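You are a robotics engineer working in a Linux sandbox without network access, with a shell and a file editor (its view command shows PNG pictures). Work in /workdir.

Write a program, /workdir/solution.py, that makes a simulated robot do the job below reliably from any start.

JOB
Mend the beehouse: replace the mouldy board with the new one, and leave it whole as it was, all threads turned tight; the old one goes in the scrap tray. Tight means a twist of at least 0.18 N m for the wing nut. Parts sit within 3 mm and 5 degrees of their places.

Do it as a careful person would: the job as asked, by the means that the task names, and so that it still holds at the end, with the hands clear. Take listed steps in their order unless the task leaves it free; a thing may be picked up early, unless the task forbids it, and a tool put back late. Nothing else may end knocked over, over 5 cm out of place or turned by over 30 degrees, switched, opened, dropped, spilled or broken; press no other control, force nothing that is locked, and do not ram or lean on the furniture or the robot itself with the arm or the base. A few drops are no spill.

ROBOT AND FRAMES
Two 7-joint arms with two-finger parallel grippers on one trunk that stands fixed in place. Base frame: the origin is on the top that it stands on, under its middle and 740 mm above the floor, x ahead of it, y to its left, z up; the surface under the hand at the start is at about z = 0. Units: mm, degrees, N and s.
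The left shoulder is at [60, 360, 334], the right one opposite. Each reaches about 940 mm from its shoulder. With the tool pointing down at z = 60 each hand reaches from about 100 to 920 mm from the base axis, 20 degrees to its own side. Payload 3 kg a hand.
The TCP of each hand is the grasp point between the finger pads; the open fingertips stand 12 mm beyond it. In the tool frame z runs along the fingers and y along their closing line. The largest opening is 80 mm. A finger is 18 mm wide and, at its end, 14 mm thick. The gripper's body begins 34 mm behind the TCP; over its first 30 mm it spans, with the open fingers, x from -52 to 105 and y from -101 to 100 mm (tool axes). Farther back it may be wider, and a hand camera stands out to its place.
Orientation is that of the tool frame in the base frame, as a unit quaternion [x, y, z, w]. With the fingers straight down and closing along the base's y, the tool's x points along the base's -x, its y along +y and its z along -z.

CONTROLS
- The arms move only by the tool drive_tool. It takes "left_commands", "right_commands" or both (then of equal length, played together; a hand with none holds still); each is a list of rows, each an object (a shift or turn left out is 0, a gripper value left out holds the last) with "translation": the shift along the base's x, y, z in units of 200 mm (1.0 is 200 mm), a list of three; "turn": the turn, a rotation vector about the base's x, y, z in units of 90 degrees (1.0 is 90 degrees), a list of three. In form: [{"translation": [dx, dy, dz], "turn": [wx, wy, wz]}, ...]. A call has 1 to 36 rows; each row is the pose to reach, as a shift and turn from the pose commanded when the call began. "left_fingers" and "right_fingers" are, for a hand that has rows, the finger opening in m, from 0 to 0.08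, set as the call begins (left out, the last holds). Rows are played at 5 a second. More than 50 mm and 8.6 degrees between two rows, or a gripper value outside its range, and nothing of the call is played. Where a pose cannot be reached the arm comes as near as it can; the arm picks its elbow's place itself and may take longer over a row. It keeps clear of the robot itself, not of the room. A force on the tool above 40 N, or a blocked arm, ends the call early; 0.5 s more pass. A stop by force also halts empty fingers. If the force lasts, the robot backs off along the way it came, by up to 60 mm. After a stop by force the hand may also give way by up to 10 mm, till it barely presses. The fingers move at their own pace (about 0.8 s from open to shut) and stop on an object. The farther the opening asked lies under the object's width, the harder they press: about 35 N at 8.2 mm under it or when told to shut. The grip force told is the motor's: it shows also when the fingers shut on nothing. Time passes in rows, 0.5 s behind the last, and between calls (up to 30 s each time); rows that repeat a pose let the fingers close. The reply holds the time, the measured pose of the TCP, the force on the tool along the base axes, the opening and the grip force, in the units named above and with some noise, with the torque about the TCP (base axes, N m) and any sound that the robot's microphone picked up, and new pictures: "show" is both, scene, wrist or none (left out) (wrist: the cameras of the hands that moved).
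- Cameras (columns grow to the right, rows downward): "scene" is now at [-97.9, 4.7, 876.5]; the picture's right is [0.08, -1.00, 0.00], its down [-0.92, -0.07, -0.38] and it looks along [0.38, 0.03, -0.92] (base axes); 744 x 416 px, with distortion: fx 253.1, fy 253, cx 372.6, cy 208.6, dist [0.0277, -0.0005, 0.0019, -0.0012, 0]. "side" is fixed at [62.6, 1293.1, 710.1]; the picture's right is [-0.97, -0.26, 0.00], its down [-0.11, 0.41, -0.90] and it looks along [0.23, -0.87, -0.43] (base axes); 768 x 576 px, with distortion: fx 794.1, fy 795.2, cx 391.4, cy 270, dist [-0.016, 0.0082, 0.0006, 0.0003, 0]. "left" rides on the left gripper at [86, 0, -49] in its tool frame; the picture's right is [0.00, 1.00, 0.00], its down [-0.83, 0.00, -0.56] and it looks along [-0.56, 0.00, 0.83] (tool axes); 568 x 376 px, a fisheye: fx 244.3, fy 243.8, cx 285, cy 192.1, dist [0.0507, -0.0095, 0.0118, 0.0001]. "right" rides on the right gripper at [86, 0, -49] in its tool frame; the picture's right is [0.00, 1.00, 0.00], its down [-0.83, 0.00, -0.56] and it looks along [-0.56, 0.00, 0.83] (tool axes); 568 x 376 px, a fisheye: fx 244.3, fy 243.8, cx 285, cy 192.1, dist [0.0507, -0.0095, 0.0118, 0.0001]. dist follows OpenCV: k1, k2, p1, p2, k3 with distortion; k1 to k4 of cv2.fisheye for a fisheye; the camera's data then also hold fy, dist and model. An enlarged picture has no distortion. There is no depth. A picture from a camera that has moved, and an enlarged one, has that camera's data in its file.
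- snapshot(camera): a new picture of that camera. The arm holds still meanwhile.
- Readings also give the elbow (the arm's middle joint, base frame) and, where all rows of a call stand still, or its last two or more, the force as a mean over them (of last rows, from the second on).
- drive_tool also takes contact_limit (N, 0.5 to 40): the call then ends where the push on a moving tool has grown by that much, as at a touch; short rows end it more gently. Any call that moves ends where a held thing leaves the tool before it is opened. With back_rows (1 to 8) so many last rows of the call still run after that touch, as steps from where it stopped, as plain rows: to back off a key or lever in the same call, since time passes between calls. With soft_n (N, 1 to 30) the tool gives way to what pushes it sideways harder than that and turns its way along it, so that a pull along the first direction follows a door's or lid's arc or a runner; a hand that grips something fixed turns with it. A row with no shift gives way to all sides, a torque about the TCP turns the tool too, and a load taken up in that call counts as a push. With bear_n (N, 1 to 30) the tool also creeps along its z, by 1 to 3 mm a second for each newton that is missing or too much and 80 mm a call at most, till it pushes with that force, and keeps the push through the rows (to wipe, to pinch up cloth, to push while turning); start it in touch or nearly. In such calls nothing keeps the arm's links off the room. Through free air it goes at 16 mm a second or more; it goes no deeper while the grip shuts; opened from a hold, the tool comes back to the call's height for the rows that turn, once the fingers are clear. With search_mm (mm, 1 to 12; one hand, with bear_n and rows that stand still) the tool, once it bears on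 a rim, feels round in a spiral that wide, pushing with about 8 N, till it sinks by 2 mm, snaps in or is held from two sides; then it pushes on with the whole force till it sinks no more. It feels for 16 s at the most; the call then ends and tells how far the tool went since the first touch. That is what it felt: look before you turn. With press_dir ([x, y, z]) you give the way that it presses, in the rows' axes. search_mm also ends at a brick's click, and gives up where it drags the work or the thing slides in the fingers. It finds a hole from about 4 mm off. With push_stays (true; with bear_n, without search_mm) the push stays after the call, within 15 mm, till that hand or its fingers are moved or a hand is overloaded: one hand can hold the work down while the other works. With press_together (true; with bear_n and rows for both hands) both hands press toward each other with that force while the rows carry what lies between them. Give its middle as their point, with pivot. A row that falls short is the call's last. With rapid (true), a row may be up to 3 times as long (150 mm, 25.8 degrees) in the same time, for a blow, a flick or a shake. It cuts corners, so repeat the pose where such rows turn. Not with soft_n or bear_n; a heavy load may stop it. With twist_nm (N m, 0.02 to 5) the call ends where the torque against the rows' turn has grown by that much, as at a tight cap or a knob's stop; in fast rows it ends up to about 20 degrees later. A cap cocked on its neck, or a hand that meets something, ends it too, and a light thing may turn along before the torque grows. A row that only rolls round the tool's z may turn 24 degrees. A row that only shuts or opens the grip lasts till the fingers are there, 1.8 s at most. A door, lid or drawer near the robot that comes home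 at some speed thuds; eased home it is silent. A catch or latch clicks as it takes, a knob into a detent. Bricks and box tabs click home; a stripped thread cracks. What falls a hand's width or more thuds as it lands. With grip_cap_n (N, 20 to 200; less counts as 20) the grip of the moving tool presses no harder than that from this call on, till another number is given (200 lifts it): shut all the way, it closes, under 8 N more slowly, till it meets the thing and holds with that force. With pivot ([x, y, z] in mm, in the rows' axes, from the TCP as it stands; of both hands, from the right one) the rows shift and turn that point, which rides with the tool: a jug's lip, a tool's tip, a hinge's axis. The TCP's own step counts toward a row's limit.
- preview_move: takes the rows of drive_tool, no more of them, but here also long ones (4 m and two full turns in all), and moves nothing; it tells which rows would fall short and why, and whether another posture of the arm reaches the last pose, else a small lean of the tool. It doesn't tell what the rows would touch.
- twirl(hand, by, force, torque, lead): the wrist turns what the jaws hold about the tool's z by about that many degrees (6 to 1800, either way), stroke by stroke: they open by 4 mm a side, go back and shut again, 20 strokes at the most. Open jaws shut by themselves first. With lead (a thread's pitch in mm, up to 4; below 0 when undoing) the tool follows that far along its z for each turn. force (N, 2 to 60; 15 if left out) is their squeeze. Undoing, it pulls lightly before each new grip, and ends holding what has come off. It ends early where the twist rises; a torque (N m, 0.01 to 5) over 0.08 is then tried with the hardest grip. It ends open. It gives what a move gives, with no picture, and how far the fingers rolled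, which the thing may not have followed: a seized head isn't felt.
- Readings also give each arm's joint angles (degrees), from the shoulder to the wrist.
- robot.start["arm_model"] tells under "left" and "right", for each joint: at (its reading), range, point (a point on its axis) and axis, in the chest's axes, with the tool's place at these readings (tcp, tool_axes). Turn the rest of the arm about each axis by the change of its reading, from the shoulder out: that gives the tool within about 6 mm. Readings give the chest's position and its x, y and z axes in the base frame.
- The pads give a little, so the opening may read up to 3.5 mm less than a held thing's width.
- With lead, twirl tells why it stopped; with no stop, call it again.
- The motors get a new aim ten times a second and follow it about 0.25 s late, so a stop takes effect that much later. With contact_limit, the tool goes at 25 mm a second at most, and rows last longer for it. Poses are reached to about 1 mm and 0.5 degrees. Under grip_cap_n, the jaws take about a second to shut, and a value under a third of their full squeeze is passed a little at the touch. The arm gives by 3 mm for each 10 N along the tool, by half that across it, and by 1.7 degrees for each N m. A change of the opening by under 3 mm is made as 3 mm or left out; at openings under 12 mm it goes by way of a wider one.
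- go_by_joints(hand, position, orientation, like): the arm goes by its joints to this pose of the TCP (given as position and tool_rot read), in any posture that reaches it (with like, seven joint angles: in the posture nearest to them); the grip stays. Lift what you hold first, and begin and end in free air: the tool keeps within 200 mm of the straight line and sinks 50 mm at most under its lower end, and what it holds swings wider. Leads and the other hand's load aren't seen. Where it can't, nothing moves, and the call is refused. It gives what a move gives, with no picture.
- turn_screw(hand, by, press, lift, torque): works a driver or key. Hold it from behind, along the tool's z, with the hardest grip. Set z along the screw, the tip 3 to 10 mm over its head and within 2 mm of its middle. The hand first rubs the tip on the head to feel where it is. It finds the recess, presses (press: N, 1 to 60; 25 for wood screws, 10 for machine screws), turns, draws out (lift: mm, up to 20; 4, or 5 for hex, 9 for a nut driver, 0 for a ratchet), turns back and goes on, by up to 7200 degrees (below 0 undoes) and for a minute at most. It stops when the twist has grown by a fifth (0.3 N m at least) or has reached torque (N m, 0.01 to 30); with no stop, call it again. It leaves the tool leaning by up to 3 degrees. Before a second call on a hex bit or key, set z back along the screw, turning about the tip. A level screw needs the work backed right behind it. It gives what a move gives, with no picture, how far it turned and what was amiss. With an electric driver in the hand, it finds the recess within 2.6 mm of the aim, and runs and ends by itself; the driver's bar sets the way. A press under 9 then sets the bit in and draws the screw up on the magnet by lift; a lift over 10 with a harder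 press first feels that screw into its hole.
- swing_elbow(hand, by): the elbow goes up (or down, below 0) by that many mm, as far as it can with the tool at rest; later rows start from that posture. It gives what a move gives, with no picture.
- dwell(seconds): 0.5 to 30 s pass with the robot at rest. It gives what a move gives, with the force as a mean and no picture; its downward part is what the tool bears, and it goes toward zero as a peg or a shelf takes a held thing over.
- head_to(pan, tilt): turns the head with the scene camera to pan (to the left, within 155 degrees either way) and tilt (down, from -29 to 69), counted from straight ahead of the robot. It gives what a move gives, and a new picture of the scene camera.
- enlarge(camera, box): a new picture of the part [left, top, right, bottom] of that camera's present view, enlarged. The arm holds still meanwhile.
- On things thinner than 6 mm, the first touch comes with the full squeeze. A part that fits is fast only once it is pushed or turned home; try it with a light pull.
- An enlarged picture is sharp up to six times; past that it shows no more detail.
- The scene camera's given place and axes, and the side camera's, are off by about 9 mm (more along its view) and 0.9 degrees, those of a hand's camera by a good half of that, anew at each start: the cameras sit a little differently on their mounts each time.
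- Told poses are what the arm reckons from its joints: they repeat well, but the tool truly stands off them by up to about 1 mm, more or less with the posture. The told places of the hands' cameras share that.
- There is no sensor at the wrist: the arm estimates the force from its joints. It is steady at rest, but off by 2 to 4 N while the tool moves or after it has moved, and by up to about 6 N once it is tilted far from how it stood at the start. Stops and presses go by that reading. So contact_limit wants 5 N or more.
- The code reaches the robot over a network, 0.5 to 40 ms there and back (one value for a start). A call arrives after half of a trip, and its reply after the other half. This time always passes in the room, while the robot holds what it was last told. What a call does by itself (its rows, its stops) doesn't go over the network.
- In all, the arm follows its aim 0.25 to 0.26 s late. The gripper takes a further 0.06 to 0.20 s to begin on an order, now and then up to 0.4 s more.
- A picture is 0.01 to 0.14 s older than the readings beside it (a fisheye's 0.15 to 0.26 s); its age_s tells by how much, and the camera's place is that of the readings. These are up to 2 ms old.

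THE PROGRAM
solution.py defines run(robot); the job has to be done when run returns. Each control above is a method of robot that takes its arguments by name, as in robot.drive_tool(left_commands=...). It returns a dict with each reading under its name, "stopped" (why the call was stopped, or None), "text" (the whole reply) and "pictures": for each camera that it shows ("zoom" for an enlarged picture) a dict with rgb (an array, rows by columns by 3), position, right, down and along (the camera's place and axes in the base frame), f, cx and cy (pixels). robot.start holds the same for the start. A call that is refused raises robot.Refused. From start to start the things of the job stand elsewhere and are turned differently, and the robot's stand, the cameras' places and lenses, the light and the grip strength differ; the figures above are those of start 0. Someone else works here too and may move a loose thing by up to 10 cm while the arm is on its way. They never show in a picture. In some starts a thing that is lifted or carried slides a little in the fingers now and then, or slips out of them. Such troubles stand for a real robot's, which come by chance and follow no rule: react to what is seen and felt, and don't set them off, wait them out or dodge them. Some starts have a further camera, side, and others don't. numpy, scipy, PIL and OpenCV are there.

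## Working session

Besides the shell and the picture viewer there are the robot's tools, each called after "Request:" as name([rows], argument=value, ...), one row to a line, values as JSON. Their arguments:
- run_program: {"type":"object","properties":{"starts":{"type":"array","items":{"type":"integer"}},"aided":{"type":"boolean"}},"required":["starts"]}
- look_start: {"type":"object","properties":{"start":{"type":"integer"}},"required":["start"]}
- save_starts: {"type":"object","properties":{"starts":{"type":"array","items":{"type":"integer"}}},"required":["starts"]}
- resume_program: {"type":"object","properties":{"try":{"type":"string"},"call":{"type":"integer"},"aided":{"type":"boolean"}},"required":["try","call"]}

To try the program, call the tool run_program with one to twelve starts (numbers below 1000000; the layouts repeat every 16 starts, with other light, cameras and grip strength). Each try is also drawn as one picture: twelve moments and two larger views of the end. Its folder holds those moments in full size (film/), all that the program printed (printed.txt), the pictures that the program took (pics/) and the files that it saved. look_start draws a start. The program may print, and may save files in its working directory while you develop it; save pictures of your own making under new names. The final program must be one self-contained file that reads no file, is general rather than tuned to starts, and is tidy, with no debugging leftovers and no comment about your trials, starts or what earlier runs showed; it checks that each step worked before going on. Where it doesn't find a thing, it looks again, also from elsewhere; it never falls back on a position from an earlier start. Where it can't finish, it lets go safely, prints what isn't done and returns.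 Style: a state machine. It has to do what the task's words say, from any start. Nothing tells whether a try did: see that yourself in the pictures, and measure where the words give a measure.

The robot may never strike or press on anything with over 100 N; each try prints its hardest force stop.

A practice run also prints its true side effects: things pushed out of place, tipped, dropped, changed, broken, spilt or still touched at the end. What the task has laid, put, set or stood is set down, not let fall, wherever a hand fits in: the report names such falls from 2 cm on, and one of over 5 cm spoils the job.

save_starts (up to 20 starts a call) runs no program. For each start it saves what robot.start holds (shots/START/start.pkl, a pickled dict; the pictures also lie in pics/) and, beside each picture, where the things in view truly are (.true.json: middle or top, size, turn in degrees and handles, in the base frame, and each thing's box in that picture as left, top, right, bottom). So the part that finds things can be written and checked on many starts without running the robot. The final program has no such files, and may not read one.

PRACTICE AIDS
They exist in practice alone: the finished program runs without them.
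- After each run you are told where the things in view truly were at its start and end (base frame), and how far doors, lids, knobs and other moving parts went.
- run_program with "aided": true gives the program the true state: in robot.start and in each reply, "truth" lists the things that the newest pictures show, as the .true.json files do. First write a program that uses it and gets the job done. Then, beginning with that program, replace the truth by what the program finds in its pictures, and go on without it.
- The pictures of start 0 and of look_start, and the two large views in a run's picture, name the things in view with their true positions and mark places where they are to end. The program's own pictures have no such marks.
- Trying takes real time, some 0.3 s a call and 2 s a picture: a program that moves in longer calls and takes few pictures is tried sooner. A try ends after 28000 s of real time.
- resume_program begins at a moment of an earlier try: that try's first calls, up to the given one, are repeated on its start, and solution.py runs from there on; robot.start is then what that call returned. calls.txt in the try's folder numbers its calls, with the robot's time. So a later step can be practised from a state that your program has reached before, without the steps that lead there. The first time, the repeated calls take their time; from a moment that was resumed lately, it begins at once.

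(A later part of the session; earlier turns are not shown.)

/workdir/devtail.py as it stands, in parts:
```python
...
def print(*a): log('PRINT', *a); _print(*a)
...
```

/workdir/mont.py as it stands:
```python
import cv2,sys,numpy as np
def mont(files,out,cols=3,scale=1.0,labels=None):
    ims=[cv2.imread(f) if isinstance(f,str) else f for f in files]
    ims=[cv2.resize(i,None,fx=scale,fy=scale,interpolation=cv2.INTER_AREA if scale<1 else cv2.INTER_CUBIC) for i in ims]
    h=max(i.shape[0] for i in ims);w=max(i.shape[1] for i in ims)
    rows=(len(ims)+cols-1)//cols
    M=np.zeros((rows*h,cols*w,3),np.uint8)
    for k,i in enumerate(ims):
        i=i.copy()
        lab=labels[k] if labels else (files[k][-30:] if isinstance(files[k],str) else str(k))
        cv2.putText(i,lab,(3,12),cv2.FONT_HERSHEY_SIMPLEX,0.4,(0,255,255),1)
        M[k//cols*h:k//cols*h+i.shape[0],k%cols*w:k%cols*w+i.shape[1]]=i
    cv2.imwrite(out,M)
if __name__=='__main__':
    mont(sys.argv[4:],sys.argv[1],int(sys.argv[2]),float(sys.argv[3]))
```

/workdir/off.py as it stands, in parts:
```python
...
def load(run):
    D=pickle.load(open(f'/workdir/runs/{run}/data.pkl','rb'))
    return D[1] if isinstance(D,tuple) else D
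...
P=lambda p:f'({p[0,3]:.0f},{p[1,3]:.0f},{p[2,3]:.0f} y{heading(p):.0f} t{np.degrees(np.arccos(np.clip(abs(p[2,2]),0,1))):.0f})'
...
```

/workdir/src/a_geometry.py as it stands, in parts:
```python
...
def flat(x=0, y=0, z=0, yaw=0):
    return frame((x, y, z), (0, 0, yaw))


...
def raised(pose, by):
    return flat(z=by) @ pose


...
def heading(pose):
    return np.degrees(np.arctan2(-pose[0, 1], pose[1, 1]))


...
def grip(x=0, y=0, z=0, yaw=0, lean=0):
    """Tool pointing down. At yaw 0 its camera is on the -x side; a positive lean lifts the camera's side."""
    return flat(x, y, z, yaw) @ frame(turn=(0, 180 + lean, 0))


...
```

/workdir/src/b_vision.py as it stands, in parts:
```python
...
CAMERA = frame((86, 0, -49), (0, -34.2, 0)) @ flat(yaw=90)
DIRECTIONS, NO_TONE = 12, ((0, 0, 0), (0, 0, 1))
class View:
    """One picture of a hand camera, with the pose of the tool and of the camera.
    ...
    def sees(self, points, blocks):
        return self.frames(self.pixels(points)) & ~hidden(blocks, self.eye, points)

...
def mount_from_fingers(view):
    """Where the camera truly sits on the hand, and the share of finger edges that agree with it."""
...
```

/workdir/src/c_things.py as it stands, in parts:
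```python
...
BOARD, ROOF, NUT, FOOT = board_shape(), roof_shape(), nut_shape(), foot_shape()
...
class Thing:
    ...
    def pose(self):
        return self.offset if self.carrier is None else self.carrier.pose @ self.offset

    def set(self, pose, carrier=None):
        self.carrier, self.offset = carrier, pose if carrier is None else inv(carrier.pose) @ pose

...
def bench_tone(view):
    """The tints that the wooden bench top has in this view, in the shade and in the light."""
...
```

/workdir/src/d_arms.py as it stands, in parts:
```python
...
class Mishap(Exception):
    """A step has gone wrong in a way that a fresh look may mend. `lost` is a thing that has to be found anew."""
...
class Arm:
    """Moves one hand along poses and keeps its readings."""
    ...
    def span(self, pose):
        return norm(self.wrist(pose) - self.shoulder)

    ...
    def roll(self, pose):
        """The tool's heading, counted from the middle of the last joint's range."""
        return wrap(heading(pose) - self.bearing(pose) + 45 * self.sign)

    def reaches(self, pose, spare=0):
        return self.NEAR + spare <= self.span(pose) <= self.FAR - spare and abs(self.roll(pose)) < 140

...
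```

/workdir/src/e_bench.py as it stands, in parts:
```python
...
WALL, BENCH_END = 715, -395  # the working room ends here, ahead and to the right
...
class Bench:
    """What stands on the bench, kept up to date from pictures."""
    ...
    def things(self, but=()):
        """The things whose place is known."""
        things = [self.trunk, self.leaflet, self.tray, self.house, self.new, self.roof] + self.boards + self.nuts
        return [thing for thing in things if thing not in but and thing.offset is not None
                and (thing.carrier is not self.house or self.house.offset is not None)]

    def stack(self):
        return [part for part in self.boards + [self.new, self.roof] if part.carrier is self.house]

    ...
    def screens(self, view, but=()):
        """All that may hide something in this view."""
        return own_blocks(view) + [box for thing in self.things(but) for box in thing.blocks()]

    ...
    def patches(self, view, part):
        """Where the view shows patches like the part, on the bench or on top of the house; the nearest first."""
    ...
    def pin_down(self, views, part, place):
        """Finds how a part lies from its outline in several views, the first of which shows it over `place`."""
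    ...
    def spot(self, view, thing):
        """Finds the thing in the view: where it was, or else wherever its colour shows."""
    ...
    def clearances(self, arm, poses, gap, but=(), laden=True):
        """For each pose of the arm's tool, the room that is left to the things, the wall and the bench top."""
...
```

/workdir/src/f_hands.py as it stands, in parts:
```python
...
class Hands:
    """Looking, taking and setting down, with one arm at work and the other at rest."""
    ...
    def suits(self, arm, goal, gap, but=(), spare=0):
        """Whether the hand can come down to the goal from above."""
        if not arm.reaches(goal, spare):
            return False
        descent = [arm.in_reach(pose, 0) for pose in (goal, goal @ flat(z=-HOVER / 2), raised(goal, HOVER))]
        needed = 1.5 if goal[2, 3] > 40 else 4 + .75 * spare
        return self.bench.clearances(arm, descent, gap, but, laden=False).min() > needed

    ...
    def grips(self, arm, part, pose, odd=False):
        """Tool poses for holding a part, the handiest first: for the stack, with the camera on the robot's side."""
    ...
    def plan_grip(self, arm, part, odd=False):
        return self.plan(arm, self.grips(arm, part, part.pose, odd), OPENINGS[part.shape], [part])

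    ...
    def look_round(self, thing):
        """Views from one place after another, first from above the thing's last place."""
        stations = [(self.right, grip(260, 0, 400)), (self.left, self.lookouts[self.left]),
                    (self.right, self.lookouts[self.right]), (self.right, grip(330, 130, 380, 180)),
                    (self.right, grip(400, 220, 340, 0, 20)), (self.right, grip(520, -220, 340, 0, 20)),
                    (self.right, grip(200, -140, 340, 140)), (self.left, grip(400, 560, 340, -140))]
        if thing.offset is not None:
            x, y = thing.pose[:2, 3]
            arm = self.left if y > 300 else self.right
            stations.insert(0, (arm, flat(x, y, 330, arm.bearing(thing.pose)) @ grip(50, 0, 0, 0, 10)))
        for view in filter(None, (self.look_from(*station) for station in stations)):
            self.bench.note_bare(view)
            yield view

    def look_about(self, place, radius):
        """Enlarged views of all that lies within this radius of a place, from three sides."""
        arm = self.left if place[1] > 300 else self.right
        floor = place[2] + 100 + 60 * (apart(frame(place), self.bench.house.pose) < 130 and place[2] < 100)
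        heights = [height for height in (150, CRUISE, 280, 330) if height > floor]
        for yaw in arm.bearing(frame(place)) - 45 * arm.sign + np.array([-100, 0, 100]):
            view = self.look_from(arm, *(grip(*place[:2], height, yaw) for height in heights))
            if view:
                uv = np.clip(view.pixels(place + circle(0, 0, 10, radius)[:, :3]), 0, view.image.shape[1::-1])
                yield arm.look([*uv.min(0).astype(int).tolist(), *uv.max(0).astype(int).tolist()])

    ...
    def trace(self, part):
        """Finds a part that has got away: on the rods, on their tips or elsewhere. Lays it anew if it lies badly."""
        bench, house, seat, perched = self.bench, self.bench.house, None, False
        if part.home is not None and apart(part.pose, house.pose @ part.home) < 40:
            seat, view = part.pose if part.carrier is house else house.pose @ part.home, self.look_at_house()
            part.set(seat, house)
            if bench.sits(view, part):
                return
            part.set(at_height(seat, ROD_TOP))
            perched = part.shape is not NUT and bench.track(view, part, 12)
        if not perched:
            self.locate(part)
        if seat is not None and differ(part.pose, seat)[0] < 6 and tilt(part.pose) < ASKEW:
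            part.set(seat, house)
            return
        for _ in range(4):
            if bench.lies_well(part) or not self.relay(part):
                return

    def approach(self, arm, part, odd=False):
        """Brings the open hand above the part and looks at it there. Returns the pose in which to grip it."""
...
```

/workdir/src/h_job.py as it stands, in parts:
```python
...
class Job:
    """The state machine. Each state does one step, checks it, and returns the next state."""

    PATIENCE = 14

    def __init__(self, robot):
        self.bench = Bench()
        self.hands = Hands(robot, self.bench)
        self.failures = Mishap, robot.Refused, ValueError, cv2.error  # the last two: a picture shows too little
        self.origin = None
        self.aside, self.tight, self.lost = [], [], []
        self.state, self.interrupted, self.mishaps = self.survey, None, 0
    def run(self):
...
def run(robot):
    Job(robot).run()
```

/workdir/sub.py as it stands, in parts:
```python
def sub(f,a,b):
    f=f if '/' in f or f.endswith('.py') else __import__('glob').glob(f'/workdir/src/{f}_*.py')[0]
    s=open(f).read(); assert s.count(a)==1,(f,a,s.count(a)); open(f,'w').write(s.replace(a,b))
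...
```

```bash
cd /workdir && sed -n '460,730p' runs/041_start96/calls.txt | awk '{printf "%s:%s:%s ", $1,$2,substr($4,1,4)}'; cat devtail.py; cat sub.py; nproc
```

```text
460:779.4:driv 461:779.4:snap 462:779.7:prev 463:782.6:driv 464:786.0:go_b 465:786.2:prev 466:789.4:driv 467:789.4:snap 468:789.7:prev 469:795.4:driv 470:795.4:snap 471:795.9:prev 472:801.0:driv 473:801.0:snap 474:801.1:enla 475:801.2:prev 476:804.8:driv 477:804.8:snap 478:804.8:enla 479:805.0:prev 480:808.5:driv 481:808.6:snap 482:808.6:enla 483:813.0:prev 484:819.1:driv 485:819.1:snap 486:819.1:enla 487:819.5:prev 488:823.9:driv 489:823.9:snap 490:823.9:enla 491:824.3:prev 492:828.6:driv 493:828.6:snap 494:828.6:enla 495:834.0:prev 496:841.1:driv 497:841.1:snap 498:841.7:prev 499:844.4:driv 500:844.4:snap 501:844.5:enla 502:845.0:prev 503:849.3:driv 504:849.3:snap 505:849.4:enla 506:849.7:prev 507:854.0:driv 508:854.0:snap 509:854.1:enla 510:863.0:prev 511:869.9:driv 512:869.9:snap 513:870.4:prev 514:873.9:driv 515:874.0:snap 516:874.0:enla 517:874.4:prev 518:877.9:driv 519:877.9:snap 520:878.0:enla 521:878.5:prev 522:882.0:driv 523:882.0:snap 524:882.0:enla 525:884.4:prev 526:887.3:driv 527:887.4:snap 528:887.7:prev 529:892.1:driv 530:892.1:snap 531:892.1:enla 532:892.4:prev 533:895.9:driv 534:895.9:snap 535:896.0:enla 536:896.3:prev 537:899.8:driv 538:899.8:snap 539:899.9:enla 540:902.9:prev 541:909.6:driv 542:913.4:go_b 543:913.6:prev 544:919.6:driv 545:919.6:snap 546:920.0:prev 547:925.9:driv 548:929.3:go_b 549:929.7:prev 550:935.0:driv 551:935.0:snap 552:935.1:enla 553:935.4:prev 554:938.9:driv 555:938.9:snap 556:938.9:enla 557:939.2:prev 558:942.8:driv 559:942.8:snap 560:942.8:enla 561:946.2:prev 562:951.9:driv 563:952.0:snap 564:952.0:enla 565:952.3:prev 566:955.8:driv 567:955.8:snap 568:955.9:enla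 569:956.2:prev 570:959.7:driv 571:959.7:snap 572:959.8:enla 573:964.5:prev 574:971.0:driv 575:971.0:snap 576:971.1:enla 577:971.4:prev 578:976.0:driv 579:976.0:snap 580:976.1:enla 581:976.5:prev 582:980.0:driv 583:980.0:snap 584:980.0:enla 585:986.4:swin 586:989.1:driv 587:989.9:prev 588:996.5:driv 589:996.5:snap 590:1017.6:swin 591:1018.1:prev 592:1019.2:driv 593:1019.2:snap 594:1043.1:swin 595:1043.5:prev 596:1044.7:driv 597:1044.7:snap 598:1052.3:prev 599:1056.8:driv 600:1060.4:go_b 601:1060.6:prev 602:1063.5:driv 603:1063.5:snap 604:1063.9:prev 605:1066.8:driv 606:1069.4:go_b 607:1069.9:prev 608:1075.4:driv 609:1075.4:snap 610:1075.5:enla 611:1075.7:prev 612:1079.3:driv 613:1079.3:snap 614:1079.3:enla 615:1079.6:prev 616:1083.1:driv 617:1083.1:snap 618:1083.2:enla 619:1115.3:swin 620:1115.7:prev 621:1122.1:driv 622:1122.1:snap 623:1122.8:prev 624:1125.5:driv 625:1125.5:snap 626:1125.9:prev 627:1128.0:driv 628:1128.0:snap 629:1128.1:enla 630:1128.3:prev 631:1131.8:driv 632:1131.8:snap 633:1131.9:enla 634:1132.2:prev 635:1135.7:driv 636:1135.7:snap 637:1135.8:enla 638:1141.4:prev 639:1147.4:driv 640:1147.4:snap 641:1147.4:enla 642:1147.8:prev 643:1151.3:driv 644:1151.3:snap 645:1151.4:enla 646:1151.8:prev 647:1155.3:driv 648:1155.3:snap 649:1155.4:enla 650:1161.7:prev 651:1168.2:driv 652:1168.2:snap 653:1176.9:prev 654:1177.6:prev 655:1182.3:driv 656:1182.3:snap 657:1184.0:driv 658:1186.5:driv 659:1187.8:driv 660:1189.1:swin 661:1194.8:driv 662:1195.5:prev 663:1199.3:driv 664:1199.3:snap 665:1214.8:prev 666:1215.9:prev 667:1220.6:driv 668:1220.6:snap 669:1222.3:driv 670:1224.8:driv 671:1226.2:driv 672:1227.3:swin 673:1233.1:driv 674:1234.0:prev 675:1237.7:driv 676:1237.7:snap 677:1263.1:swin 678:1263.9:prev 679:1265.0:driv 680:1265.0:snap 681:1293.6:swin 682:1294.5:prev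 683:1295.6:driv 684:1295.6:snap 685:1314.9:swin 686:1315.8:prev 687:1316.9:driv 688:1316.9:snap 689:1339.9:swin 690:1340.4:prev 691:1341.5:driv 692:1341.5:snap 693:1349.0:prev 694:1353.5:driv 695:1357.2:go_b 696:1357.4:prev 697:1360.4:driv 698:1360.4:snap 699:1360.6:prev 700:1363.5:driv 701:1367.0:go_b 702:1367.4:prev 703:1372.9:driv 704:1372.9:snap 705:1373.0:enla 706:1373.3:prev 707:1376.8:driv 708:1376.8:snap 709:1376.9:enla 710:1377.3:prev 711:1380.8:driv 712:1380.8:snap 713:1380.9:enla 714:1388.0:prev 715:1394.0:driv 716:1394.0:snap 717:1394.1:enla 718:1394.4:prev 719:1398.0:driv 720:1398.0:snap 721:1398.0:enla 722:1398.4:prev 723:1402.0:driv 724:1402.0:snap 725:1402.0:enla 726:1408.0:prev 727:1414.0:driv 728:1414.0:snap 729:1414.0:enla 730:1414.4:prev 

# ================================================================ development harness (not part of the final program)
import pickle, traceback, time as _time, sys as _sys, types as _types
np.set_printoptions(precision=1, suppress=True, linewidth=200)
_LOG = open('log.txt', 'w', buffering=1)
_print = print
def log(*a): _print(*a, file=_LOG)
def print(*a): log('PRINT', *a); _print(*a)
_KEYS = ('t:', 'left_', 'right_', 'chest', 'head', 'stop')
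_f = lambda v, n=1: ' '.join(f'{x:.{n}f}' for x in v)
_P = lambda p: f'[{_f(p[:3, 3])} {heading(p):.1f}]'
_S = dict(calls=0, views=[], truth={}, job=None)

class Proxy:
    def __init__(s, robot): s._r = robot; s.start = robot.start; s.Refused = robot.Refused
    def __getattr__(s, name):
        if name.startswith('_'): raise AttributeError(name)
        def call(**kw):
            o = getattr(s._r, name)(**kw); _S['calls'] += 1
            for t in o.get('truth') or []: _S['truth'][t['name'] + (str(round(t['centre'][0] / 40)) if 0 else '')] = t
            _S['last'] = o.get('truth') or _S.get('last')
            if name == 'preview_move' and 'fall short' in o['text']: log('   preview', o['text'][:330].replace('\n', ' '))
            if name == 'go_by_joints': log(f"#{_S['calls']} fold", o['left_joint angles'])
            if name == 'drive_tool':
                side = 'left' if 'left_commands' in kw else 'right'
                g = lambda k: o[f'{side}_{k}']
                extra = ' / '.join(l for l in o['text'].split('\n') if not l.startswith(_KEYS) and 'joints allow' not in l)
                log(f"#{_S['calls']} {o['t']} {side[0]} n{len(kw[side + '_commands'])} [{_f(g('position'))}] {heading(frame(turn=Rotation.from_quat(g('tool_rot')).as_rotvec(degrees=True))):.0f} F[{_f(g('contact_force'), 0)}] T{g('torque')[2]:.2f} g{g('finger_gap')} j[{_f(g('joint angles'), 0)}]", (o['stopped'] or '').replace('stopped in ', '').replace(' hand): the force on the tool', '')[:50], extra[:200])
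            return o
        return call

def _true(thing):
    key = {'beehouse': 'slate', 'roof': 'nest roof', 'board 4': 'mouldy', 'board 5': 'green', 'board 6': 'orange', 'board 3': 'red'}.get(thing.name, 'wing' if 'nut' in thing.name else thing.name)
    c = [t for t in _S.get('last') or [] if t['name'].startswith(key)]
    if not c or thing.offset is None: return ''
    t = min(c, key=lambda t: norm(np.array(t.get('centre', t.get('top')))[:2] - thing.pose[:2, 3]))
    mid = carry(thing.pose, (0, 0, thing.shape.height / 2)); e = mid - t.get('centre', t.get('top'))
    return f"err[{_f(e)} {wrap(heading(thing.pose) - t['yaw'] - (0 if 'nut' in thing.name else 90), 360 if thing.shape is BOARD else 180):.1f}] tilt{t.get('tilt')}"

def _wrap(owner, name, after=None, before=None):
    f = owner[name] if isinstance(owner, dict) else getattr(owner, name)
    def g(*a, **k):
        if before: before(*a, **k)
        r = f(*a, **k)
        if after: after(r, *a, **k)
        return r
    g.__name__ = name
    if isinstance(owner, dict): owner[name] = g
    else: setattr(owner, name, g)

def _view(v, arm, box=None):
    _S['views'].append(dict(tag=str(_S['calls']), side=arm.side, pic=v.picture, p=v.tool[:3, 3], gap=v.gap, mount=arm.mount, tone=arm.tone, truth=_S.get('last'), call=_S['calls'],
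                            world=[(t.name, t.pose) for t in _S['job'].bench.things()]))
    log(f"   look {len(_S['views']) - 1} #{_S['calls']}")
_G = globals()
_wrap(Arm, 'look', _view)
_wrap(_G, 'align', lambda r, *a: _S.__setitem__('share', r[1]))
_wrap(_G, 'seek', lambda r, *a: log('   seek', r[0] is not None and _P(r[0]), round(float(r[1]), 2)))
_wrap(_G, 'closed_end', lambda r, *a: log('   end', round(float(r), 2)))
_wrap(_G, 'mount_from_fingers', lambda r, *a: log('   mount', r[0][:3, 3] - CAMERA[:3, 3], round(r[1], 2)))
_wrap(_G, 'fit_in_hand', lambda r, v, sh, p, reach: log('   fit', (inv(p) @ r[0])[:3, 3], turn_of(inv(p) @ r[0]), round(r[1], 2)))
_wrap(Bench, 'match', lambda r, *a: _S.setdefault('shares', []).append(f'{r:.2f}'))
_wrap(Bench, 'track', lambda r, b, v, t, *a: log('   track', t.name, r, ','.join(_S.pop('shares', [])), _P(t.pose), _true(t)))
_wrap(Bench, 'on_rod', lambda r, b, v, p: log('   rod', (r - p)[:2, 3], round(_S['share'], 2)))
_wrap(Bench, 'examine', lambda r, b, v, t: log('   examine', t.name, b.mouldy is t, np.round(t.colours, 2).tolist()))
_wrap(Hands, 'check_hold', lambda r, h, arm: log('   hold', arm.held.name, arm.held.offset[:3, 3], _true(arm.held)))
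_wrap(Hands, 'reserve', lambda r, h, p: log('   reserved', *[t.name + _P(p) for t, p in h.bench.reserved.items()]))
_wrap(Hands, 'lower', lambda r, *a: log('   lower', round(r, 1)))
_wrap(Winder, 'is_fast', lambda r, w: log('   fast', r, round(w.height, 2)))
_wrap(_G, 'fit_outline', lambda r, s, sh, st, fr: log('   outline', len(s), _P(r[0]), f'tilt{tilt(r[0]):.0f} {r[1]:.2f}'))
_wrap(Bench, 'patches', lambda r, *a: log('   patches', *[p[:2] for p in r]))
_wrap(Bench, 'pin_down', lambda r, b, v, t, p: log('   PIN', t.name, r, _P(t.pose), f'tilt{tilt(t.pose):.0f}', _true(t)))
if DROP:
    def _arm_drop(h, arm, part, *a):
        r = _S.setdefault('rng', np.random.default_rng(int(abs(arm.robot.start['right_position'][0] * 10 + arm.robot.start['left_position'][1] * 1000)) + len(DROP)))
        _S['fuse'] = None
        if _S.setdefault('drops', 0) < DROP[0] and r.random() < DROP[1 + (part.shape is not NUT)] and _S['job'].state.__name__ != 'recover':
            _S['fuse'] = int(r.integers(8, 34)); _S['drops'] += 1
    _wrap(Hands, 'lift', before=_arm_drop)
    _play = Arm.play
    def _dropping(arm, rows, gap=None, **lim):
        n = _S.get('fuse')
        if n is None or not arm.held or lim: return _play(arm, rows, gap, **lim)
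        if n >= len(rows) - 1:
            _S['fuse'] = max(n - len(rows), 0); return _play(arm, rows, gap)
        _S['fuse'] = None; _S['job'].mishaps -= 1
        if n: _play(arm, rows[:n])
        if arm.held.bottom() > ROD_TOP + 15 and arm.held.shape is not NUT: arm.move(arm.aim @ frame(turn=(0, _S['rng'].uniform(-10, 10), 0)), settle=0)
        _print('DROP', arm.held.name, _P(arm.held.pose)); log('DROP', arm.held.name, _P(arm.held.pose))
        _play(arm, [arm.aim] * 3, 80); _play(arm, [raised(arm.aim, 12)] * 2); _play(arm, [arm.aim] * 2, 0)
        raise Mishap('dropped on purpose')
    Arm.play = _dropping
for _n in ('find', 'trace', 'locate', 'relay', 'clear', 'seize', 'bring', 'set_down', 'thread', 'drag', 'view_house'):
    _wrap(Hands, _n, before=lambda h, *a, _n=_n, **k: log('>', _n, *[getattr(x, 'name', None) or getattr(x, 'side', '') for x in a]))

class _Pick(pickle.Pickler):
    def persistent_id(s, o):
        if isinstance(o, Proxy): return 'robot'
        for k in ('BOARD', 'ROOF', 'NUT', 'FOOT', 'TRAY', 'LEAFLET', 'TRUNK', 'Job', 'Bench', 'Hands', 'Arm', 'Thing', 'Mishap'):
            if o is _G[k]: return k
def _load(path, robot):
    class U(pickle.Unpickler):
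        def persistent_load(s, k): return robot if k == 'robot' else _G[k]
        def find_class(s, m, n): return robot.Refused if 'Refused' in n else super().find_class(m, n)
    return U(open(path, 'rb')).load()
def _state(job, *a, _n=None):
    log(f"== {_n} at call {_S['calls']}")
    try: _Pick(open(f"job_{_S['calls']}.pkl", 'wb')).dump(job)
    except Exception as e: log('no pickle', e)
for _n in ('survey', 'fetch', 'unscrew', 'unstack', 'scrap', 'tidy', 'restack', 'fasten', 'square', 'inspect', 'recover'):
    _wrap(Job, _n, before=partial(_state, _n=_n))

def run(robot):
    robot = Proxy(robot)
    try:
        if RESUME:
            miss = lambda j: sum(norm(a.pose[:3, 3] - robot.start[a.side + '_position']) for a in (j.hands.left, j.hands.right))
            path = min(RESUME.split(','), key=lambda p: miss(_load(p, robot)))
            job = _load(path, robot); _S['calls'] = int(path.split('_')[-1][:-4])
            for a in (job.hands.left, job.hands.right):
                if isinstance(a.tone, tuple) and isinstance(a.tone[0], tuple): a.tone = NO_TONE
            if not hasattr(job.bench, 'mouldy'):
                job.bench.mouldy = job.mouldy
                if job.mouldy: job.mouldy.colours = job.mouldy.colours[:2]
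        else: job = Job(robot)
        _S['job'] = job
        Job.PATIENCE = LIMIT
        if STOP == 'after':
            _rec = Job.recover
            def recover(self): _rec(self); _print('recovered')
            Job.recover = recover; job.state = job.recover
        elif STOP: setattr(Job, STOP, lambda self: None)
        job.run()
    except Exception:
        log(traceback.format_exc()); _print(traceback.format_exc()[-600:])
    finally:
        pickle.dump(_S['views'], open('data.pkl', 'wb')); _print('\n' * 3)
def sub(f,a,b):
    f=f if '/' in f or f.endswith('.py') else __import__('glob').glob(f'/workdir/src/{f}_*.py')[0]
    s=open(f).read(); assert s.count(a)==1,(f,a,s.count(a)); open(f,'w').write(s.replace(a,b))
def between(f,a,b,new):
    f=f if '/' in f or f.endswith('.py') else __import__('glob').glob(f'/workdir/src/{f}_*.py')[0]
    s=open(f).read(); i=s.index(a); j=s.index(b,i+1) if b else len(s); open(f,'w').write(s[:i]+new+s[j:])
2
```

```bash
cd /workdir && cat > fin.py <<'E'
"""Views from the saved pictures of a final-build run."""
from off import *
import json,os
from PIL import Image
class Run:
    def __init__(s,run):
        s.d=f'/workdir/runs/{run}/pics/'; s.mount,s.tone=CAMERA,NO_TONE
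        z=sorted(f for f in os.listdir(s.d) if f.endswith('zoom.png') and len(f)==12)[0]; n=int(z[:3])
        s.mount,sh=mount_from_fingers(s.view(n)); s.tone=bench_tone(s.view(n+1))
    def view(s,n,gap=80):
        f=[f for f in os.listdir(s.d) if f.startswith('%03d_'%n) and f.endswith('.png')][0]
        p=json.load(open(s.d+f[:-3]+'json')); p['rgb']=np.array(Image.open(s.d+f).convert('RGB'))
        base=json.load(open(s.d+'000_right.json'))
        axes=np.stack([p['right'],p['down'],p['along']],1); R=Rotation.from_matrix(axes@CAMERA[:3,:3].T).as_matrix()
        return View(p,np.array(p['position'])-R@CAMERA[:3,3],gap,s.mount,s.tone)
def bench96(R):
    b=Bench(); v=R.view(12)
    print([b.spot(v,t) for t in (b.house,b.leaflet,b.tray)])
    return b
E
cat > t96.py <<'E'
from fin import *
R=Run('041_start96'); b=bench96(R)
for t in (b.house,b.leaflet,b.tray): print(t.name,P(t.pose))
m=b.boards[3]; m.colours=[(.05,-.6,0),(-.2,-.3,0)]; m.set(raised(b.tray.pose,4),b.tray); b.mouldy=m
b.new.home=m.home; b.new.carrier,b.new.offset=b.house,m.home
for i,c in ((5,(.52,-.41,0)),(4,(-.68,-.35,0)),(2,(.72,.02,0))): b.boards[i].colours=[c]
nut=b.nuts[1]
v=R.view(495,46); print('tool',P(v.tool)); nut.set(flat(*v.tool[:2,3],0,heading(v.tool)))
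print(b.spot(v,nut),P(nut.pose))
class Rob(FakeRobot):
    start={f'{s}_{k}':x for s in('left','right') for k,x in dict(position=[400,0,400],tool_rot=[0,1,0,0],finger_gap=80,contact_force=[0,0,0],torque=[0,0,0]).items()}
h=Hands(Rob(),b); h.working=h.right; h.right.tone=R.tone; h.right.aim=v.tool
for odd in (0,1):
    G=h.grips(h.right,nut,nut.pose,odd)
    ok=[g for g in G if h.suits(h.right,g,46,[nut])]
    print(odd,len(G),len(ok),[P(g) for g in ok[:5]])
    if not odd:
        for g in G: print(P(g),h.right.reaches(g),h.right.span(g),h.right.roll(g),b.clearances(h.right,[g],46,[nut]))
for n in (501,505,518,521,644,710,723,735):
    v=R.view(n); print(n,P(v.tool),[p[:3].round() for p in b.patches(v,nut)])
    keep=nut.carrier,nut.offset
    print('   spot',b.spot(v,nut),P(nut.pose)); nut.carrier,nut.offset=keep
    print('   pin',b.pin_down([v],nut,nut.pose[:3,3]+(0,0,10)),P(nut.pose)); nut.carrier,nut.offset=keep
pickle.dump({t.name:t.pose for t in b.things()},open('w96.pkl','wb'))
E
time python t96.py
```

```text
[True, True, True]
beehouse (284,169,0 y0 t0)
leaflet (598,98,0 y2 t0)
scrap tray (205,-83,0 y16 t0)
tool (614,-273,59 y-18 t0)
False (614,-273,0 y-18 t0)
0 2 1 ['(614,-273,14 y-18 t0)']
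(614,-273,14 y-18 t0) True 486.42136385643664 -72.45429925759848 [42.54]
(614,-273,14 y162 t0) True 486.42136385643664 107.54570074240155 [-7.39]
1 180 50 ['(614,-273,14 y-18 t0)', '(614,-273,14 y-18 t0)', '(614,-273,15 y-18 t9)', '(614,-273,15 y-18 t9)', '(614,-273,16 y-18 t18)']
501 (260,0,400 y-0 t0) [array([ 663., -216.,   10.])]
   spot False (614,-273,0 y-18 t0)
   pin False (614,-273,0 y-18 t0)
505 (261,0,400 y0 t0) [array([ 666., -217.,   10.])]
   spot True (660,-213,0 y-51 t0)
   pin True (660,-213,0 y-51 t0)
518 (330,-199,329 y-0 t20) [array([ 669., -219.,   10.]), array([359., 188.,  10.]), array([250., 213.,  10.])]
   spot True (661,-218,0 y-18 t0)
   pin True (661,-218,0 y-18 t0)
521 (331,130,380 y180 t0) [array([253., 180., 161.]), array([162., 208.,  10.])]
   spot False (614,-273,0 y-18 t0)
   pin False (614,-273,0 y-18 t0)
644 (261,0,400 y0 t0) [array([ 666., -217.,   10.])]
   spot False (614,-273,0 y-18 t0)
   pin False (614,-273,0 y-18 t0)
710 (260,1,400 y0 t0) [array([ 668., -218.,   10.])]
   spot False (614,-273,0 y-18 t0)
   pin False (614,-273,0 y-18 t0)
723 (260,0,400 y-0 t0) [array([ 665., -222.,   10.])]
   spot False (614,-273,0 y-18 t0)
   pin False (614,-273,0 y-18 t0)
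735 (261,0,400 y-0 t0) [array([ 666., -222.,   10.])]
   spot False (614,-273,0 y-18 t0)
   pin False (614,-273,0 y-18 t0)
real	0m52.805s
user	0m50.421s
sys	0m2.249s
```

```bash
cd /workdir && cp -r src src_041 && cat > t97.py <<'E'
from fin import *
W=pickle.load(open('w96.pkl','rb'))
b=Bench()
for t in (b.house,b.leaflet,b.tray): t.set(W[t.name])
nut=b.nuts[1]
class Rob(FakeRobot):
    start={f'{s}_{k}':x for s in('left','right') for k,x in dict(position=[400,0,400],tool_rot=[0,1,0,0],finger_gap=80,contact_force=[0,0,0],torque=[0,0,0]).items()}
h=Hands(Rob(),b); h.working=h.right; h.right.tone=h.left.tone=1
class V:
    image=np.zeros((376,568,3)); picture=dict(f=244.3,fy=243.8,cx=285,cy=192,dist=[0.0507,-0.0095,0.0118,0.0001],model='fisheye')
    pixels=View.pixels; frames=View.frames; sees=View.sees
def play(arm,rows,gap=None,**k): arm.aim=arm.pose=rows[-1]
def look(arm,box=None):
    v=V(); v.tool=arm.aim; v.camera=arm.aim@CAMERA; v.eye=v.camera[:3,3]; v.gap=80; v.box=box; return v
Arm.play,Arm.look=play,look; Bench.note_bare=lambda *a:None
for x,y,yaw in [(661,-218,-18),(661,-218,60),(690,-300,-18),(690,-300,80),(640,-150,0),(620,-380,30),(580,-250,0),(480,0,0),(680,-170,45)]:
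    nut.set(flat(x,y,0,yaw)); h.right.aim=grip(260,0,400); h.working=h.right
    pl=np.array([x,y,10.]); sees=lambda v:int(v.sees(pl[None],b.screens(v,[nut]))[0])
    first=next(h.look_round(nut))
    vs=list(h.look_about(pl,NUT.radius+40))
    print((x,y,yaw),'first',P(first.tool),sees(first),'about',[(P(v.tool),sees(v)) for v in vs],'grip',bool(h.plan_grip(h.right,nut)[1]),'odd',bool(h.plan_grip(h.right,nut,True)[1]))
E
time python t97.py
cat > e.py <<'E'
from sub import *
sub('f',"""            x, y = thing.pose[:2, 3]
""","""            x, y = min(thing.pose[0, 3], WALL - 200), thing.pose[1, 3]
""")
sub('f',"""(grip(*place[:2], height, yaw) for height in heights))""","""(grip(min(place[0], WALL - 150), place[1], height, yaw) for height in heights))""")
sub('f',"""        for _ in range(4):
            goal, rows = self.plan_grip(arm, part, odd)
            if not rows:
                raise Mishap(f'the {arm.side} hand cannot get at the {part.name}', part)
""","""        for looks in range(4):
            goal, rows = self.plan_grip(arm, part, odd)
            if not rows:
                raise Mishap(f'the {arm.side} hand cannot get at the {part.name}', None if looks else part)
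""")
sub('h','PATIENCE = 14','PATIENCE = 20')
E
python e.py; echo; time python t97.py
```

```text
(661, -218, -18) first (260,0,400 y-0 t0) 1 about [] grip False odd True
(661, -218, 60) first (260,0,400 y-0 t0) 1 about [] grip False odd True
(690, -300, -18) first (260,0,400 y-0 t0) 1 about [] grip False odd False
(690, -300, 80) first (260,0,400 y-0 t0) 1 about [] grip False odd False
(640, -150, 0) first (260,0,400 y-0 t0) 1 about [] grip False odd False
(620, -380, 30) first (260,0,400 y-0 t0) 1 about [('(620,-380,150 y43 t0)', 1)] grip True odd True
(580, -250, 0) first (260,0,400 y-0 t0) 1 about [('(580,-250,150 y-43 t0)', 1), ('(580,-250,150 y57 t0)', 1), ('(580,-250,150 y157 t0)', 1)] grip True odd True
(480, 0, 0) first (518,33,330 y41 t10) 1 about [('(480,0,150 y-14 t0)', 1), ('(480,0,150 y86 t0)', 1), ('(480,0,150 y-174 t0)', 1)] grip True odd True
(680, -170, 45) first (260,0,400 y-0 t0) 1 about [] grip False odd False

(661, -218, -18) first (564,-207,330 y13 t10) 1 about [('(565,-218,150 y-42 t0)', 1), ('(565,-218,150 y58 t0)', 1), ('(565,-218,150 y158 t0)', 1)] grip False odd True
(661, -218, 60) first (564,-207,330 y13 t10) 1 about [('(565,-218,150 y-42 t0)', 1), ('(565,-218,150 y58 t0)', 1), ('(565,-218,150 y158 t0)', 1)] grip False odd True
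(690, -300, -18) first (565,-295,330 y5 t10) 1 about [('(565,-300,150 y-50 t0)', 1), ('(565,-300,150 y50 t0)', 1), ('(565,-300,150 y150 t0)', 1)] grip False odd False
(690, -300, 80) first (565,-295,330 y5 t10) 1 about [('(565,-300,150 y-50 t0)', 1), ('(565,-300,150 y50 t0)', 1), ('(565,-300,150 y150 t0)', 1)] grip False odd False
(640, -150, 0) first (562,-133,330 y20 t10) 1 about [('(565,-150,230 y-35 t0)', 1), ('(565,-150,150 y65 t0)', 1), ('(565,-150,150 y165 t0)', 1)] grip False odd False
(620, -380, 30) first (565,-382,330 y-2 t10) 1 about [('(565,-380,150 y-57 t0)', 1), ('(565,-380,150 y43 t0)', 1), ('(565,-380,150 y143 t0)', 1)] grip True odd True
(580, -250, 0) first (564,-240,330 y12 t10) 1 about [('(565,-250,150 y-43 t0)', 1), ('(565,-250,150 y57 t0)', 1), ('(565,-250,150 y157 t0)', 1)] grip True odd True
(480, 0, 0) first (518,33,330 y41 t10) 1 about [('(480,0,150 y-14 t0)', 1), ('(480,0,150 y86 t0)', 1), ('(480,0,150 y-174 t0)', 1)] grip True odd True
(680, -170, 45) first (563,-155,330 y17 t10) 1 about [('(565,-170,230 y-38 t0)', 1), ('(565,-170,150 y62 t0)', 1), ('(565,-170,230 y162 t0)', 1)] grip False odd False
real	1m16.372s
user	1m16.366s
sys	0m0.169s

real	0m17.054s
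user	0m16.955s
sys	0m0.229s
```

```bash
cd /workdir && ls runs | tr '\n' ' ' | cut -c1-3000; echo; for r in runs/037_start*; do echo $r $(grep -m1 '== unscrew' $r/log.txt) $(grep 'reserved' $r/log.txt | tail -1); done
```

```text
002_start0 003_start0 004_start0 005_start0 006_start12 006_start2 006_start6 006_start7 007_start0 008_start11 008_start13 008_start14 008_start4 008_start5 008_start9 009_start1 009_start13 009_start2 009_start5 010_start1 010_start11 010_start13 010_start5 011_start11 012_start11 013_start0 013_start12 013_start4 013_start9 014_start9 015_start1 015_start11 015_start13 015_start9 016_start1 016_start11 016_start13 016_start9 017_start9 018_start9 019_start1 019_start11 019_start15 019_start6 019_start9 020_start1 021_start16 021_start17 021_start18 021_start19 021_start20 021_start21 021_start23 021_start24 021_start25 021_start26 021_start28 021_start30 022_start17 022_start20 022_start30 023_start16 023_start17 023_start20 023_start21 023_start22 023_start24 023_start29 023_start30 024_start32 024_start33 024_start34 024_start35 024_start36 024_start37 024_start38 024_start39 024_start40 024_start41 024_start42 024_start43 025_start35 026_start35 027_start35 028_start35 029_start44 029_start45 029_start46 029_start47 029_start48 029_start49 029_start50 029_start51 029_start52 029_start53 029_start54 029_start55 030_start46 031_start49 032_start51 033_start54 034_start53 035_start56 035_start57 035_start58 035_start59 035_start60 035_start61 035_start62 035_start63 035_start64 035_start65 035_start66 035_start67 036_start56 036_start57 036_start63 036_start64 036_start65 036_start67 037_start68 037_start69 037_start70 037_start71 037_start72 037_start73 037_start74 037_start75 037_start76 037_start77 037_start78 037_start79 038_start56 038_start57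 038_start65 038_start80 038_start81 038_start82 038_start83 038_start84 038_start85 038_start86 039_start84 040_start81 041_start100 041_start101 041_start104 041_start105 041_start106 041_start107 041_start108 041_start110 041_start96 041_start97 041_start98 041_start99 

runs/037_start68 == unscrew at call 35 reserved roof[285.0 310.0 0.0 90.0] board 6[420.0 -155.0 0.0 60.0] board 5[360.0 -305.0 0.0 15.0] near wing nut[390.0 295.0 0.0 165.0] far wing nut[420.0 -5.0 0.0 -0.0]
runs/037_start69 == unscrew at call 35 reserved roof[375.0 -320.0 0.0 15.0] board 6[540.0 -275.0 0.0 90.0] board 5[390.0 325.0 0.0 15.0] near wing nut[420.0 -5.0 0.0 -0.0] far wing nut[630.0 -320.0 0.0 165.0]
runs/037_start70 == unscrew at call 14 reserved roof[270.0 -50.0 0.0 90.0] board 6[510.0 -230.0 0.0 75.0] board 5[585.0 -335.0 0.0 30.0] near wing nut[360.0 -50.0 0.0 -0.0] far wing nut[390.0 -170.0 0.0 90.0]
runs/037_start71 == unscrew at call 35 reserved roof[390.0 -5.0 0.0 75.0] board 6[390.0 -335.0 0.0 30.0] board 5[510.0 -245.0 0.0 105.0] near wing nut[270.0 -110.0 0.0 90.0] far wing nut[150.0 55.0 0.0 -0.0]
runs/037_start72 == unscrew at call 35 reserved roof[330.0 25.0 0.0 30.0] board 6[405.0 -245.0 0.0 60.0] board 5[510.0 -335.0 0.0 15.0] near wing nut[345.0 -80.0 0.0 120.0] far wing nut[525.0 -230.0 0.0 75.0]
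runs/037_start73 == unscrew at call 13 reserved roof[270.0 -110.0 0.0 90.0] board 6[390.0 -80.0 0.0 75.0] board 5[555.0 -230.0 0.0 90.0] near wing nut[495.0 -350.0 0.0 135.0] far wing nut[630.0 -305.0 0.0 165.0]
runs/037_start74 == unscrew at call 35 reserved roof[330.0 -35.0 0.0 15.0] board 6[450.0 -140.0 0.0 -0.0] board 5[615.0 -185.0 0.0 45.0] near wing nut[150.0 -65.0 0.0 -0.0] far wing nut[315.0 295.0 0.0 15.0]
runs/037_start75 == unscrew at call 35 reserved roof[495.0 -140.0 0.0 105.0] board 6[360.0 -335.0 0.0 150.0] board 5[540.0 -335.0 0.0 150.0] near wing nut[150.0 100.0 0.0 -0.0] far wing nut[435.0 130.0 0.0 -0.0]
runs/037_start76 == unscrew at call 35 reserved roof[435.0 25.0 0.0 105.0] board 6[390.0 -155.0 0.0 120.0] board 5[525.0 -155.0 0.0 120.0] near wing nut[150.0 100.0 0.0 -0.0] far wing nut[435.0 -275.0 0.0 120.0]
runs/037_start77 == unscrew at call 14 reserved roof[525.0 -140.0 0.0 90.0] board 6[420.0 -320.0 0.0 45.0] board 5[570.0 -320.0 0.0 45.0] near wing nut[150.0 -65.0 0.0 -0.0] far wing nut[270.0 -20.0 0.0 75.0]
runs/037_start78 == unscrew at call 38 reserved roof[420.0 -170.0 0.0 75.0] board 6[375.0 -335.0 0.0 150.0] board 5[525.0 -305.0 0.0 105.0] near wing nut[150.0 100.0 0.0 -0.0] far wing nut[390.0 55.0 0.0 165.0]
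runs/037_start79 == unscrew at call 35 reserved roof[285.0 310.0 0.0 90.0] board 6[270.0 -35.0 0.0 90.0] board 5[615.0 -200.0 0.0 45.0] near wing nut[150.0 -65.0 0.0 -0.0] far wing nut[345.0 -230.0 0.0 75.0]
```

```bash
cd /workdir && grep -l "not where it was\|seek" runs/0[23]*/log.txt | wc -l; for f in runs/03[0-7]*/log.txt runs/02[0-9]*/log.txt; do awk -v f=$f '/== unscrew/{u=1} u&&/seek/{print f, prev; print "    ", $0; getline; print "    ",$0} /track/{prev=$0}' $f; done | cut -c1-150 | head -90
```

```text
89
runs/035_start59/log.txt    track board 5 False 0.44 [554.8 -118.7 14.7 53.2] err[-1.2 -0.7 4.7 0.2] tilt8
        seek [564.0 -119.0 0.0 55.0] 0.8
        track board 5 False 0.40 [564.0 -119.0 0.0 55.0] err[8.0 -1.0 -10.0 2.0] tilt8
runs/035_start59/log.txt    track board 5 False 0.44 [555.2 -118.5 15.0 53.0] err[-0.8 -0.5 5.0 -0.0] tilt8
        seek [564.0 -119.0 0.0 55.0] 0.78
        track board 5 False 0.38 [564.0 -119.0 0.0 55.0] err[8.0 -1.0 -10.0 2.0] tilt8
runs/035_start59/log.txt    track board 5 False 0.35,0.44 [555.4 -119.2 15.3 53.0] err[-0.6 -1.2 5.3 0.0] tilt8
        seek [564.0 -119.0 0.0 55.0] 0.75
        track board 5 False 0.40 [564.0 -119.0 0.0 55.0] err[8.0 -1.0 -10.0 2.0] tilt8
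runs/035_start59/log.txt    track board 5 False 0.41,0.41 [555.1 -119.1 16.1 52.6] err[-0.9 -1.1 6.1 -0.4] tilt8
        seek [564.0 -119.0 0.0 55.0] 0.75
        track board 5 False 0.37 [564.0 -119.0 0.0 55.0] err[8.0 -1.0 -10.0 2.0] tilt8
runs/035_start60/log.txt    track beehouse False 0.51 [285.3 219.8 0.0 0.1] err[0.3 0.8 -70.0 0.1] tilt0
        seek [264.0 223.0 70.0 -0.0] 0.74
        track beehouse True 0.53,0.70 [284.8 220.4 0.0 -0.1] err[-0.2 1.4 -70.0 -0.1] tilt0
runs/035_start63/log.txt    track board 4 False  [186.4 126.7 314.7 17.3] err[-250.4 273.8 310.2 31.3] tilt0
        seek [240.0 175.0 0.0 -0.0] 0.29
     PRINT Mishap: the board 4 is not where it was
runs/035_start63/log.txt    track board 4 False  [166.2 394.7 236.8 -89.4] err[-272.5 545.6 219.6 -75.4] tilt0
        seek [216.0 661.0 0.0 20.0] 0.25
     PRINT Mishap: the board 4 is not where it was
runs/035_start63/log.txt    track board 4 False  [93.3 212.4 141.6 20.5] err[-345.4 356.8 135.6 34.5] tilt0
        seek [48.0 -5.0 0.0 -80.0] 0.36
     PRINT Mishap: the board 4 is not where it was
runs/036_start56/log.txt    track board 4 False 0.44 [280.2 105.3 22.2 -0.3] err[0.2 -1.7 1.2 -0.3] tilt10
        seek [294.0 109.0 0.0 5.0] 0.8
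        track board 4 False 0.38 [294.0 109.0 0.0 5.0] err[14.0 2.0 -21.0 5.0] tilt10
runs/036_start56/log.txt    track board 4 False 0.43 [280.0 105.1 22.1 -0.2] err[0.0 -1.9 1.1 -0.2] tilt10
        seek [294.0 109.0 0.0 5.0] 0.82
        track board 4 False 0.37 [294.0 109.0 0.0 5.0] err[14.0 2.0 -21.0 5.0] tilt10
runs/036_start56/log.txt    track board 4 False 0.55 [280.2 105.4 22.0 -0.2] err[0.2 -1.6 1.0 -0.2] tilt10
        seek [276.0 109.0 0.0 5.0] 0.8
        track board 4 False 0.36 [276.0 109.0 0.0 5.0] err[-4.0 2.0 -21.0 5.0] tilt10
runs/036_start56/log.txt    track board 4 False 0.52 [280.2 105.4 22.2 -0.2] err[0.2 -1.6 1.2 -0.2] tilt10
        seek [234.0 109.0 0.0 -0.0] 0.8
        track board 4 False 0.44,0.39 [234.0 109.0 0.0 -0.0] err[-46.0 2.0 -21.0 0.0] tilt10
runs/036_start57/log.txt    track far wing nut False  [109.3 142.1 47.9 93.4] err[-433.3 381.9 37.5 20.4] tilt0
        seek False 0.0
     PRINT Mishap: the far wing nut is not where it was
runs/036_start65/log.txt    track board 4 False 0.49 [290.6 32.2 24.4 65.7] err[1.6 0.2 3.4 -1.3] tilt6
        seek [288.0 31.0 0.0 65.0] 0.73
        track board 4 False 0.49 [288.0 31.0 0.0 65.0] err[-1.0 -1.0 -21.0 -2.0] tilt6
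runs/036_start65/log.txt    track board 4 False 0.45 [289.4 31.7 24.6 67.2] err[0.4 -0.3 3.6 0.2] tilt6
        seek [294.0 37.0 0.0 70.0] 0.67
        track board 4 False 0.47 [294.0 37.0 0.0 70.0] err[5.0 5.0 -21.0 3.0] tilt6
runs/036_start65/log.txt    track board 4 False 0.50 [290.6 32.1 25.2 65.7] err[1.6 0.1 4.2 -1.3] tilt6
        seek [288.0 31.0 0.0 65.0] 0.72
        track board 4 False 0.44 [288.0 31.0 0.0 65.0] err[-1.0 -1.0 -21.0 -2.0] tilt6
runs/036_start65/log.txt    track board 4 False 0.43 [289.4 31.6 24.7 -112.5] err[0.4 -0.4 3.7 -179.5] tilt6
        seek [288.0 31.0 0.0 65.0] 0.68
        track board 4 False 0.40 [288.0 31.0 0.0 -115.0] err[-1.0 -1.0 -21.0 178.0] tilt6
runs/036_start65/log.txt    track board 4 False 0.48 [288.9 31.7 25.1 66.2] err[-0.1 -0.3 4.1 -0.8] tilt6
        seek [288.0 25.0 0.0 70.0] 0.71
        track board 4 False 0.47,0.38 [288.0 25.0 0.0 70.0] err[-1.0 -7.0 -21.0 3.0] tilt6
runs/036_start65/log.txt    track board 4 False 0.49 [289.2 31.3 24.6 67.3] err[0.2 -0.7 3.6 0.3] tilt6
        seek [288.0 25.0 0.0 70.0] 0.71
        track board 4 False 0.39 [288.0 25.0 0.0 70.0] err[-1.0 -7.0 -21.0 3.0] tilt6
runs/036_start65/log.txt    track board 4 False 0.55 [290.8 32.1 25.2 65.7] err[1.8 0.1 4.2 -1.3] tilt6
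        seek [288.0 31.0 0.0 65.0] 0.75
        track board 4 False 0.42 [288.0 31.0 0.0 65.0] err[-1.0 -1.0 -21.0 -2.0] tilt6
runs/036_start67/log.txt    track near wing nut False 0.00 [150.3 -65.3 0.0 -175.3] err[-49.7 -18.3 0.0 6.7] tilt0
        seek [195.0 -47.0 0.0 -10.0] 0.71
        track near wing nut True 0.79 [200.5 -46.4 0.0 178.0] err[0.5 0.6 0.0 0.0] tilt0
runs/037_start71/log.txt    track beehouse False 0.00 [285.5 167.3 0.0 0.5] 
        seek [276.0 193.0 102.0 -0.0] 0.13
     PRINT Mishap: the beehouse is not where it was
runs/037_start77/log.txt    track board 6 False 0.00,0.00 [420.3 -319.9 0.0 45.1] 
        seek [360.0 -329.0 0.0 45.0] 0.62
        end 1.84
runs/037_start77/log.txt    track board 6 False 0.45,0.58 [359.4 -325.6 0.0 42.8] 
        seek [336.0 -323.0 0.0 40.0] 0.76
        end 1.45
runs/021_start16/log.txt    track board 6 False 0.00 [390.0 325.0 0.0 -165.0] err[0.0 -1.0 0.0 0.0] tilt0
        seek [324.0 42.0 0.0 -40.0] 0.49
        track board 6 False 0.46,0.46 [324.0 42.0 0.0 140.0] err[-66.0 -284.0 0.0 -55.0] tilt0
runs/021_start16/log.txt    track board 6 False 0.00 [390.0 325.0 0.0 -165.0] err[0.0 -1.0 0.0 0.0] tilt0
        seek [372.0 6.0 0.0 -50.0] 0.65
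        end 1.1
runs/021_start17/log.txt    track far wing nut False 0.00 [568.8 -199.2 0.0 -16.9] err[43.8 -29.2 0.0 -6.9] tilt0
        seek [534.0 -174.0 0.0 -5.0] 0.78
        track far wing nut True 0.88 [528.8 -173.5 0.0 -10.7] err[3.8 -3.5 0.0 -0.7] tilt0
runs/021_start17/log.txt    track far wing nut False 0.00 [473.5 -170.1 0.0 -9.6] err[-51.5 -0.1 0.0 1.4] tilt0
        seek [528.0 -174.0 0.0 -10.0] 0.9
        track far wing nut True 0.78 [524.0 -171.0 0.0 -8.6] err[-1.0 -1.0 0.0 2.4] tilt0
runs/021_start17/log.txt    track far wing nut False 0.00 [474.0 -169.9 0.0 -10.9] err[-51.0 0.1 0.0 1.1] tilt0
        seek [528.0 -174.0 0.0 -10.0] 0.91
        track far wing nut True 0.80 [524.6 -170.9 0.0 -10.1] err[-0.4 -0.9 0.0 1.9] tilt0
runs/021_start17/log.txt    track far wing nut False 0.00 [474.4 -170.0 0.0 -11.2] err[-50.6 -0.0 0.0 0.8] tilt0
        seek [528.0 -174.0 0.0 -10.0] 0.92
        track far wing nut True 0.75 [524.9 -171.5 0.0 -10.9] err[-0.1 -1.5 0.0 1.1] tilt0
```

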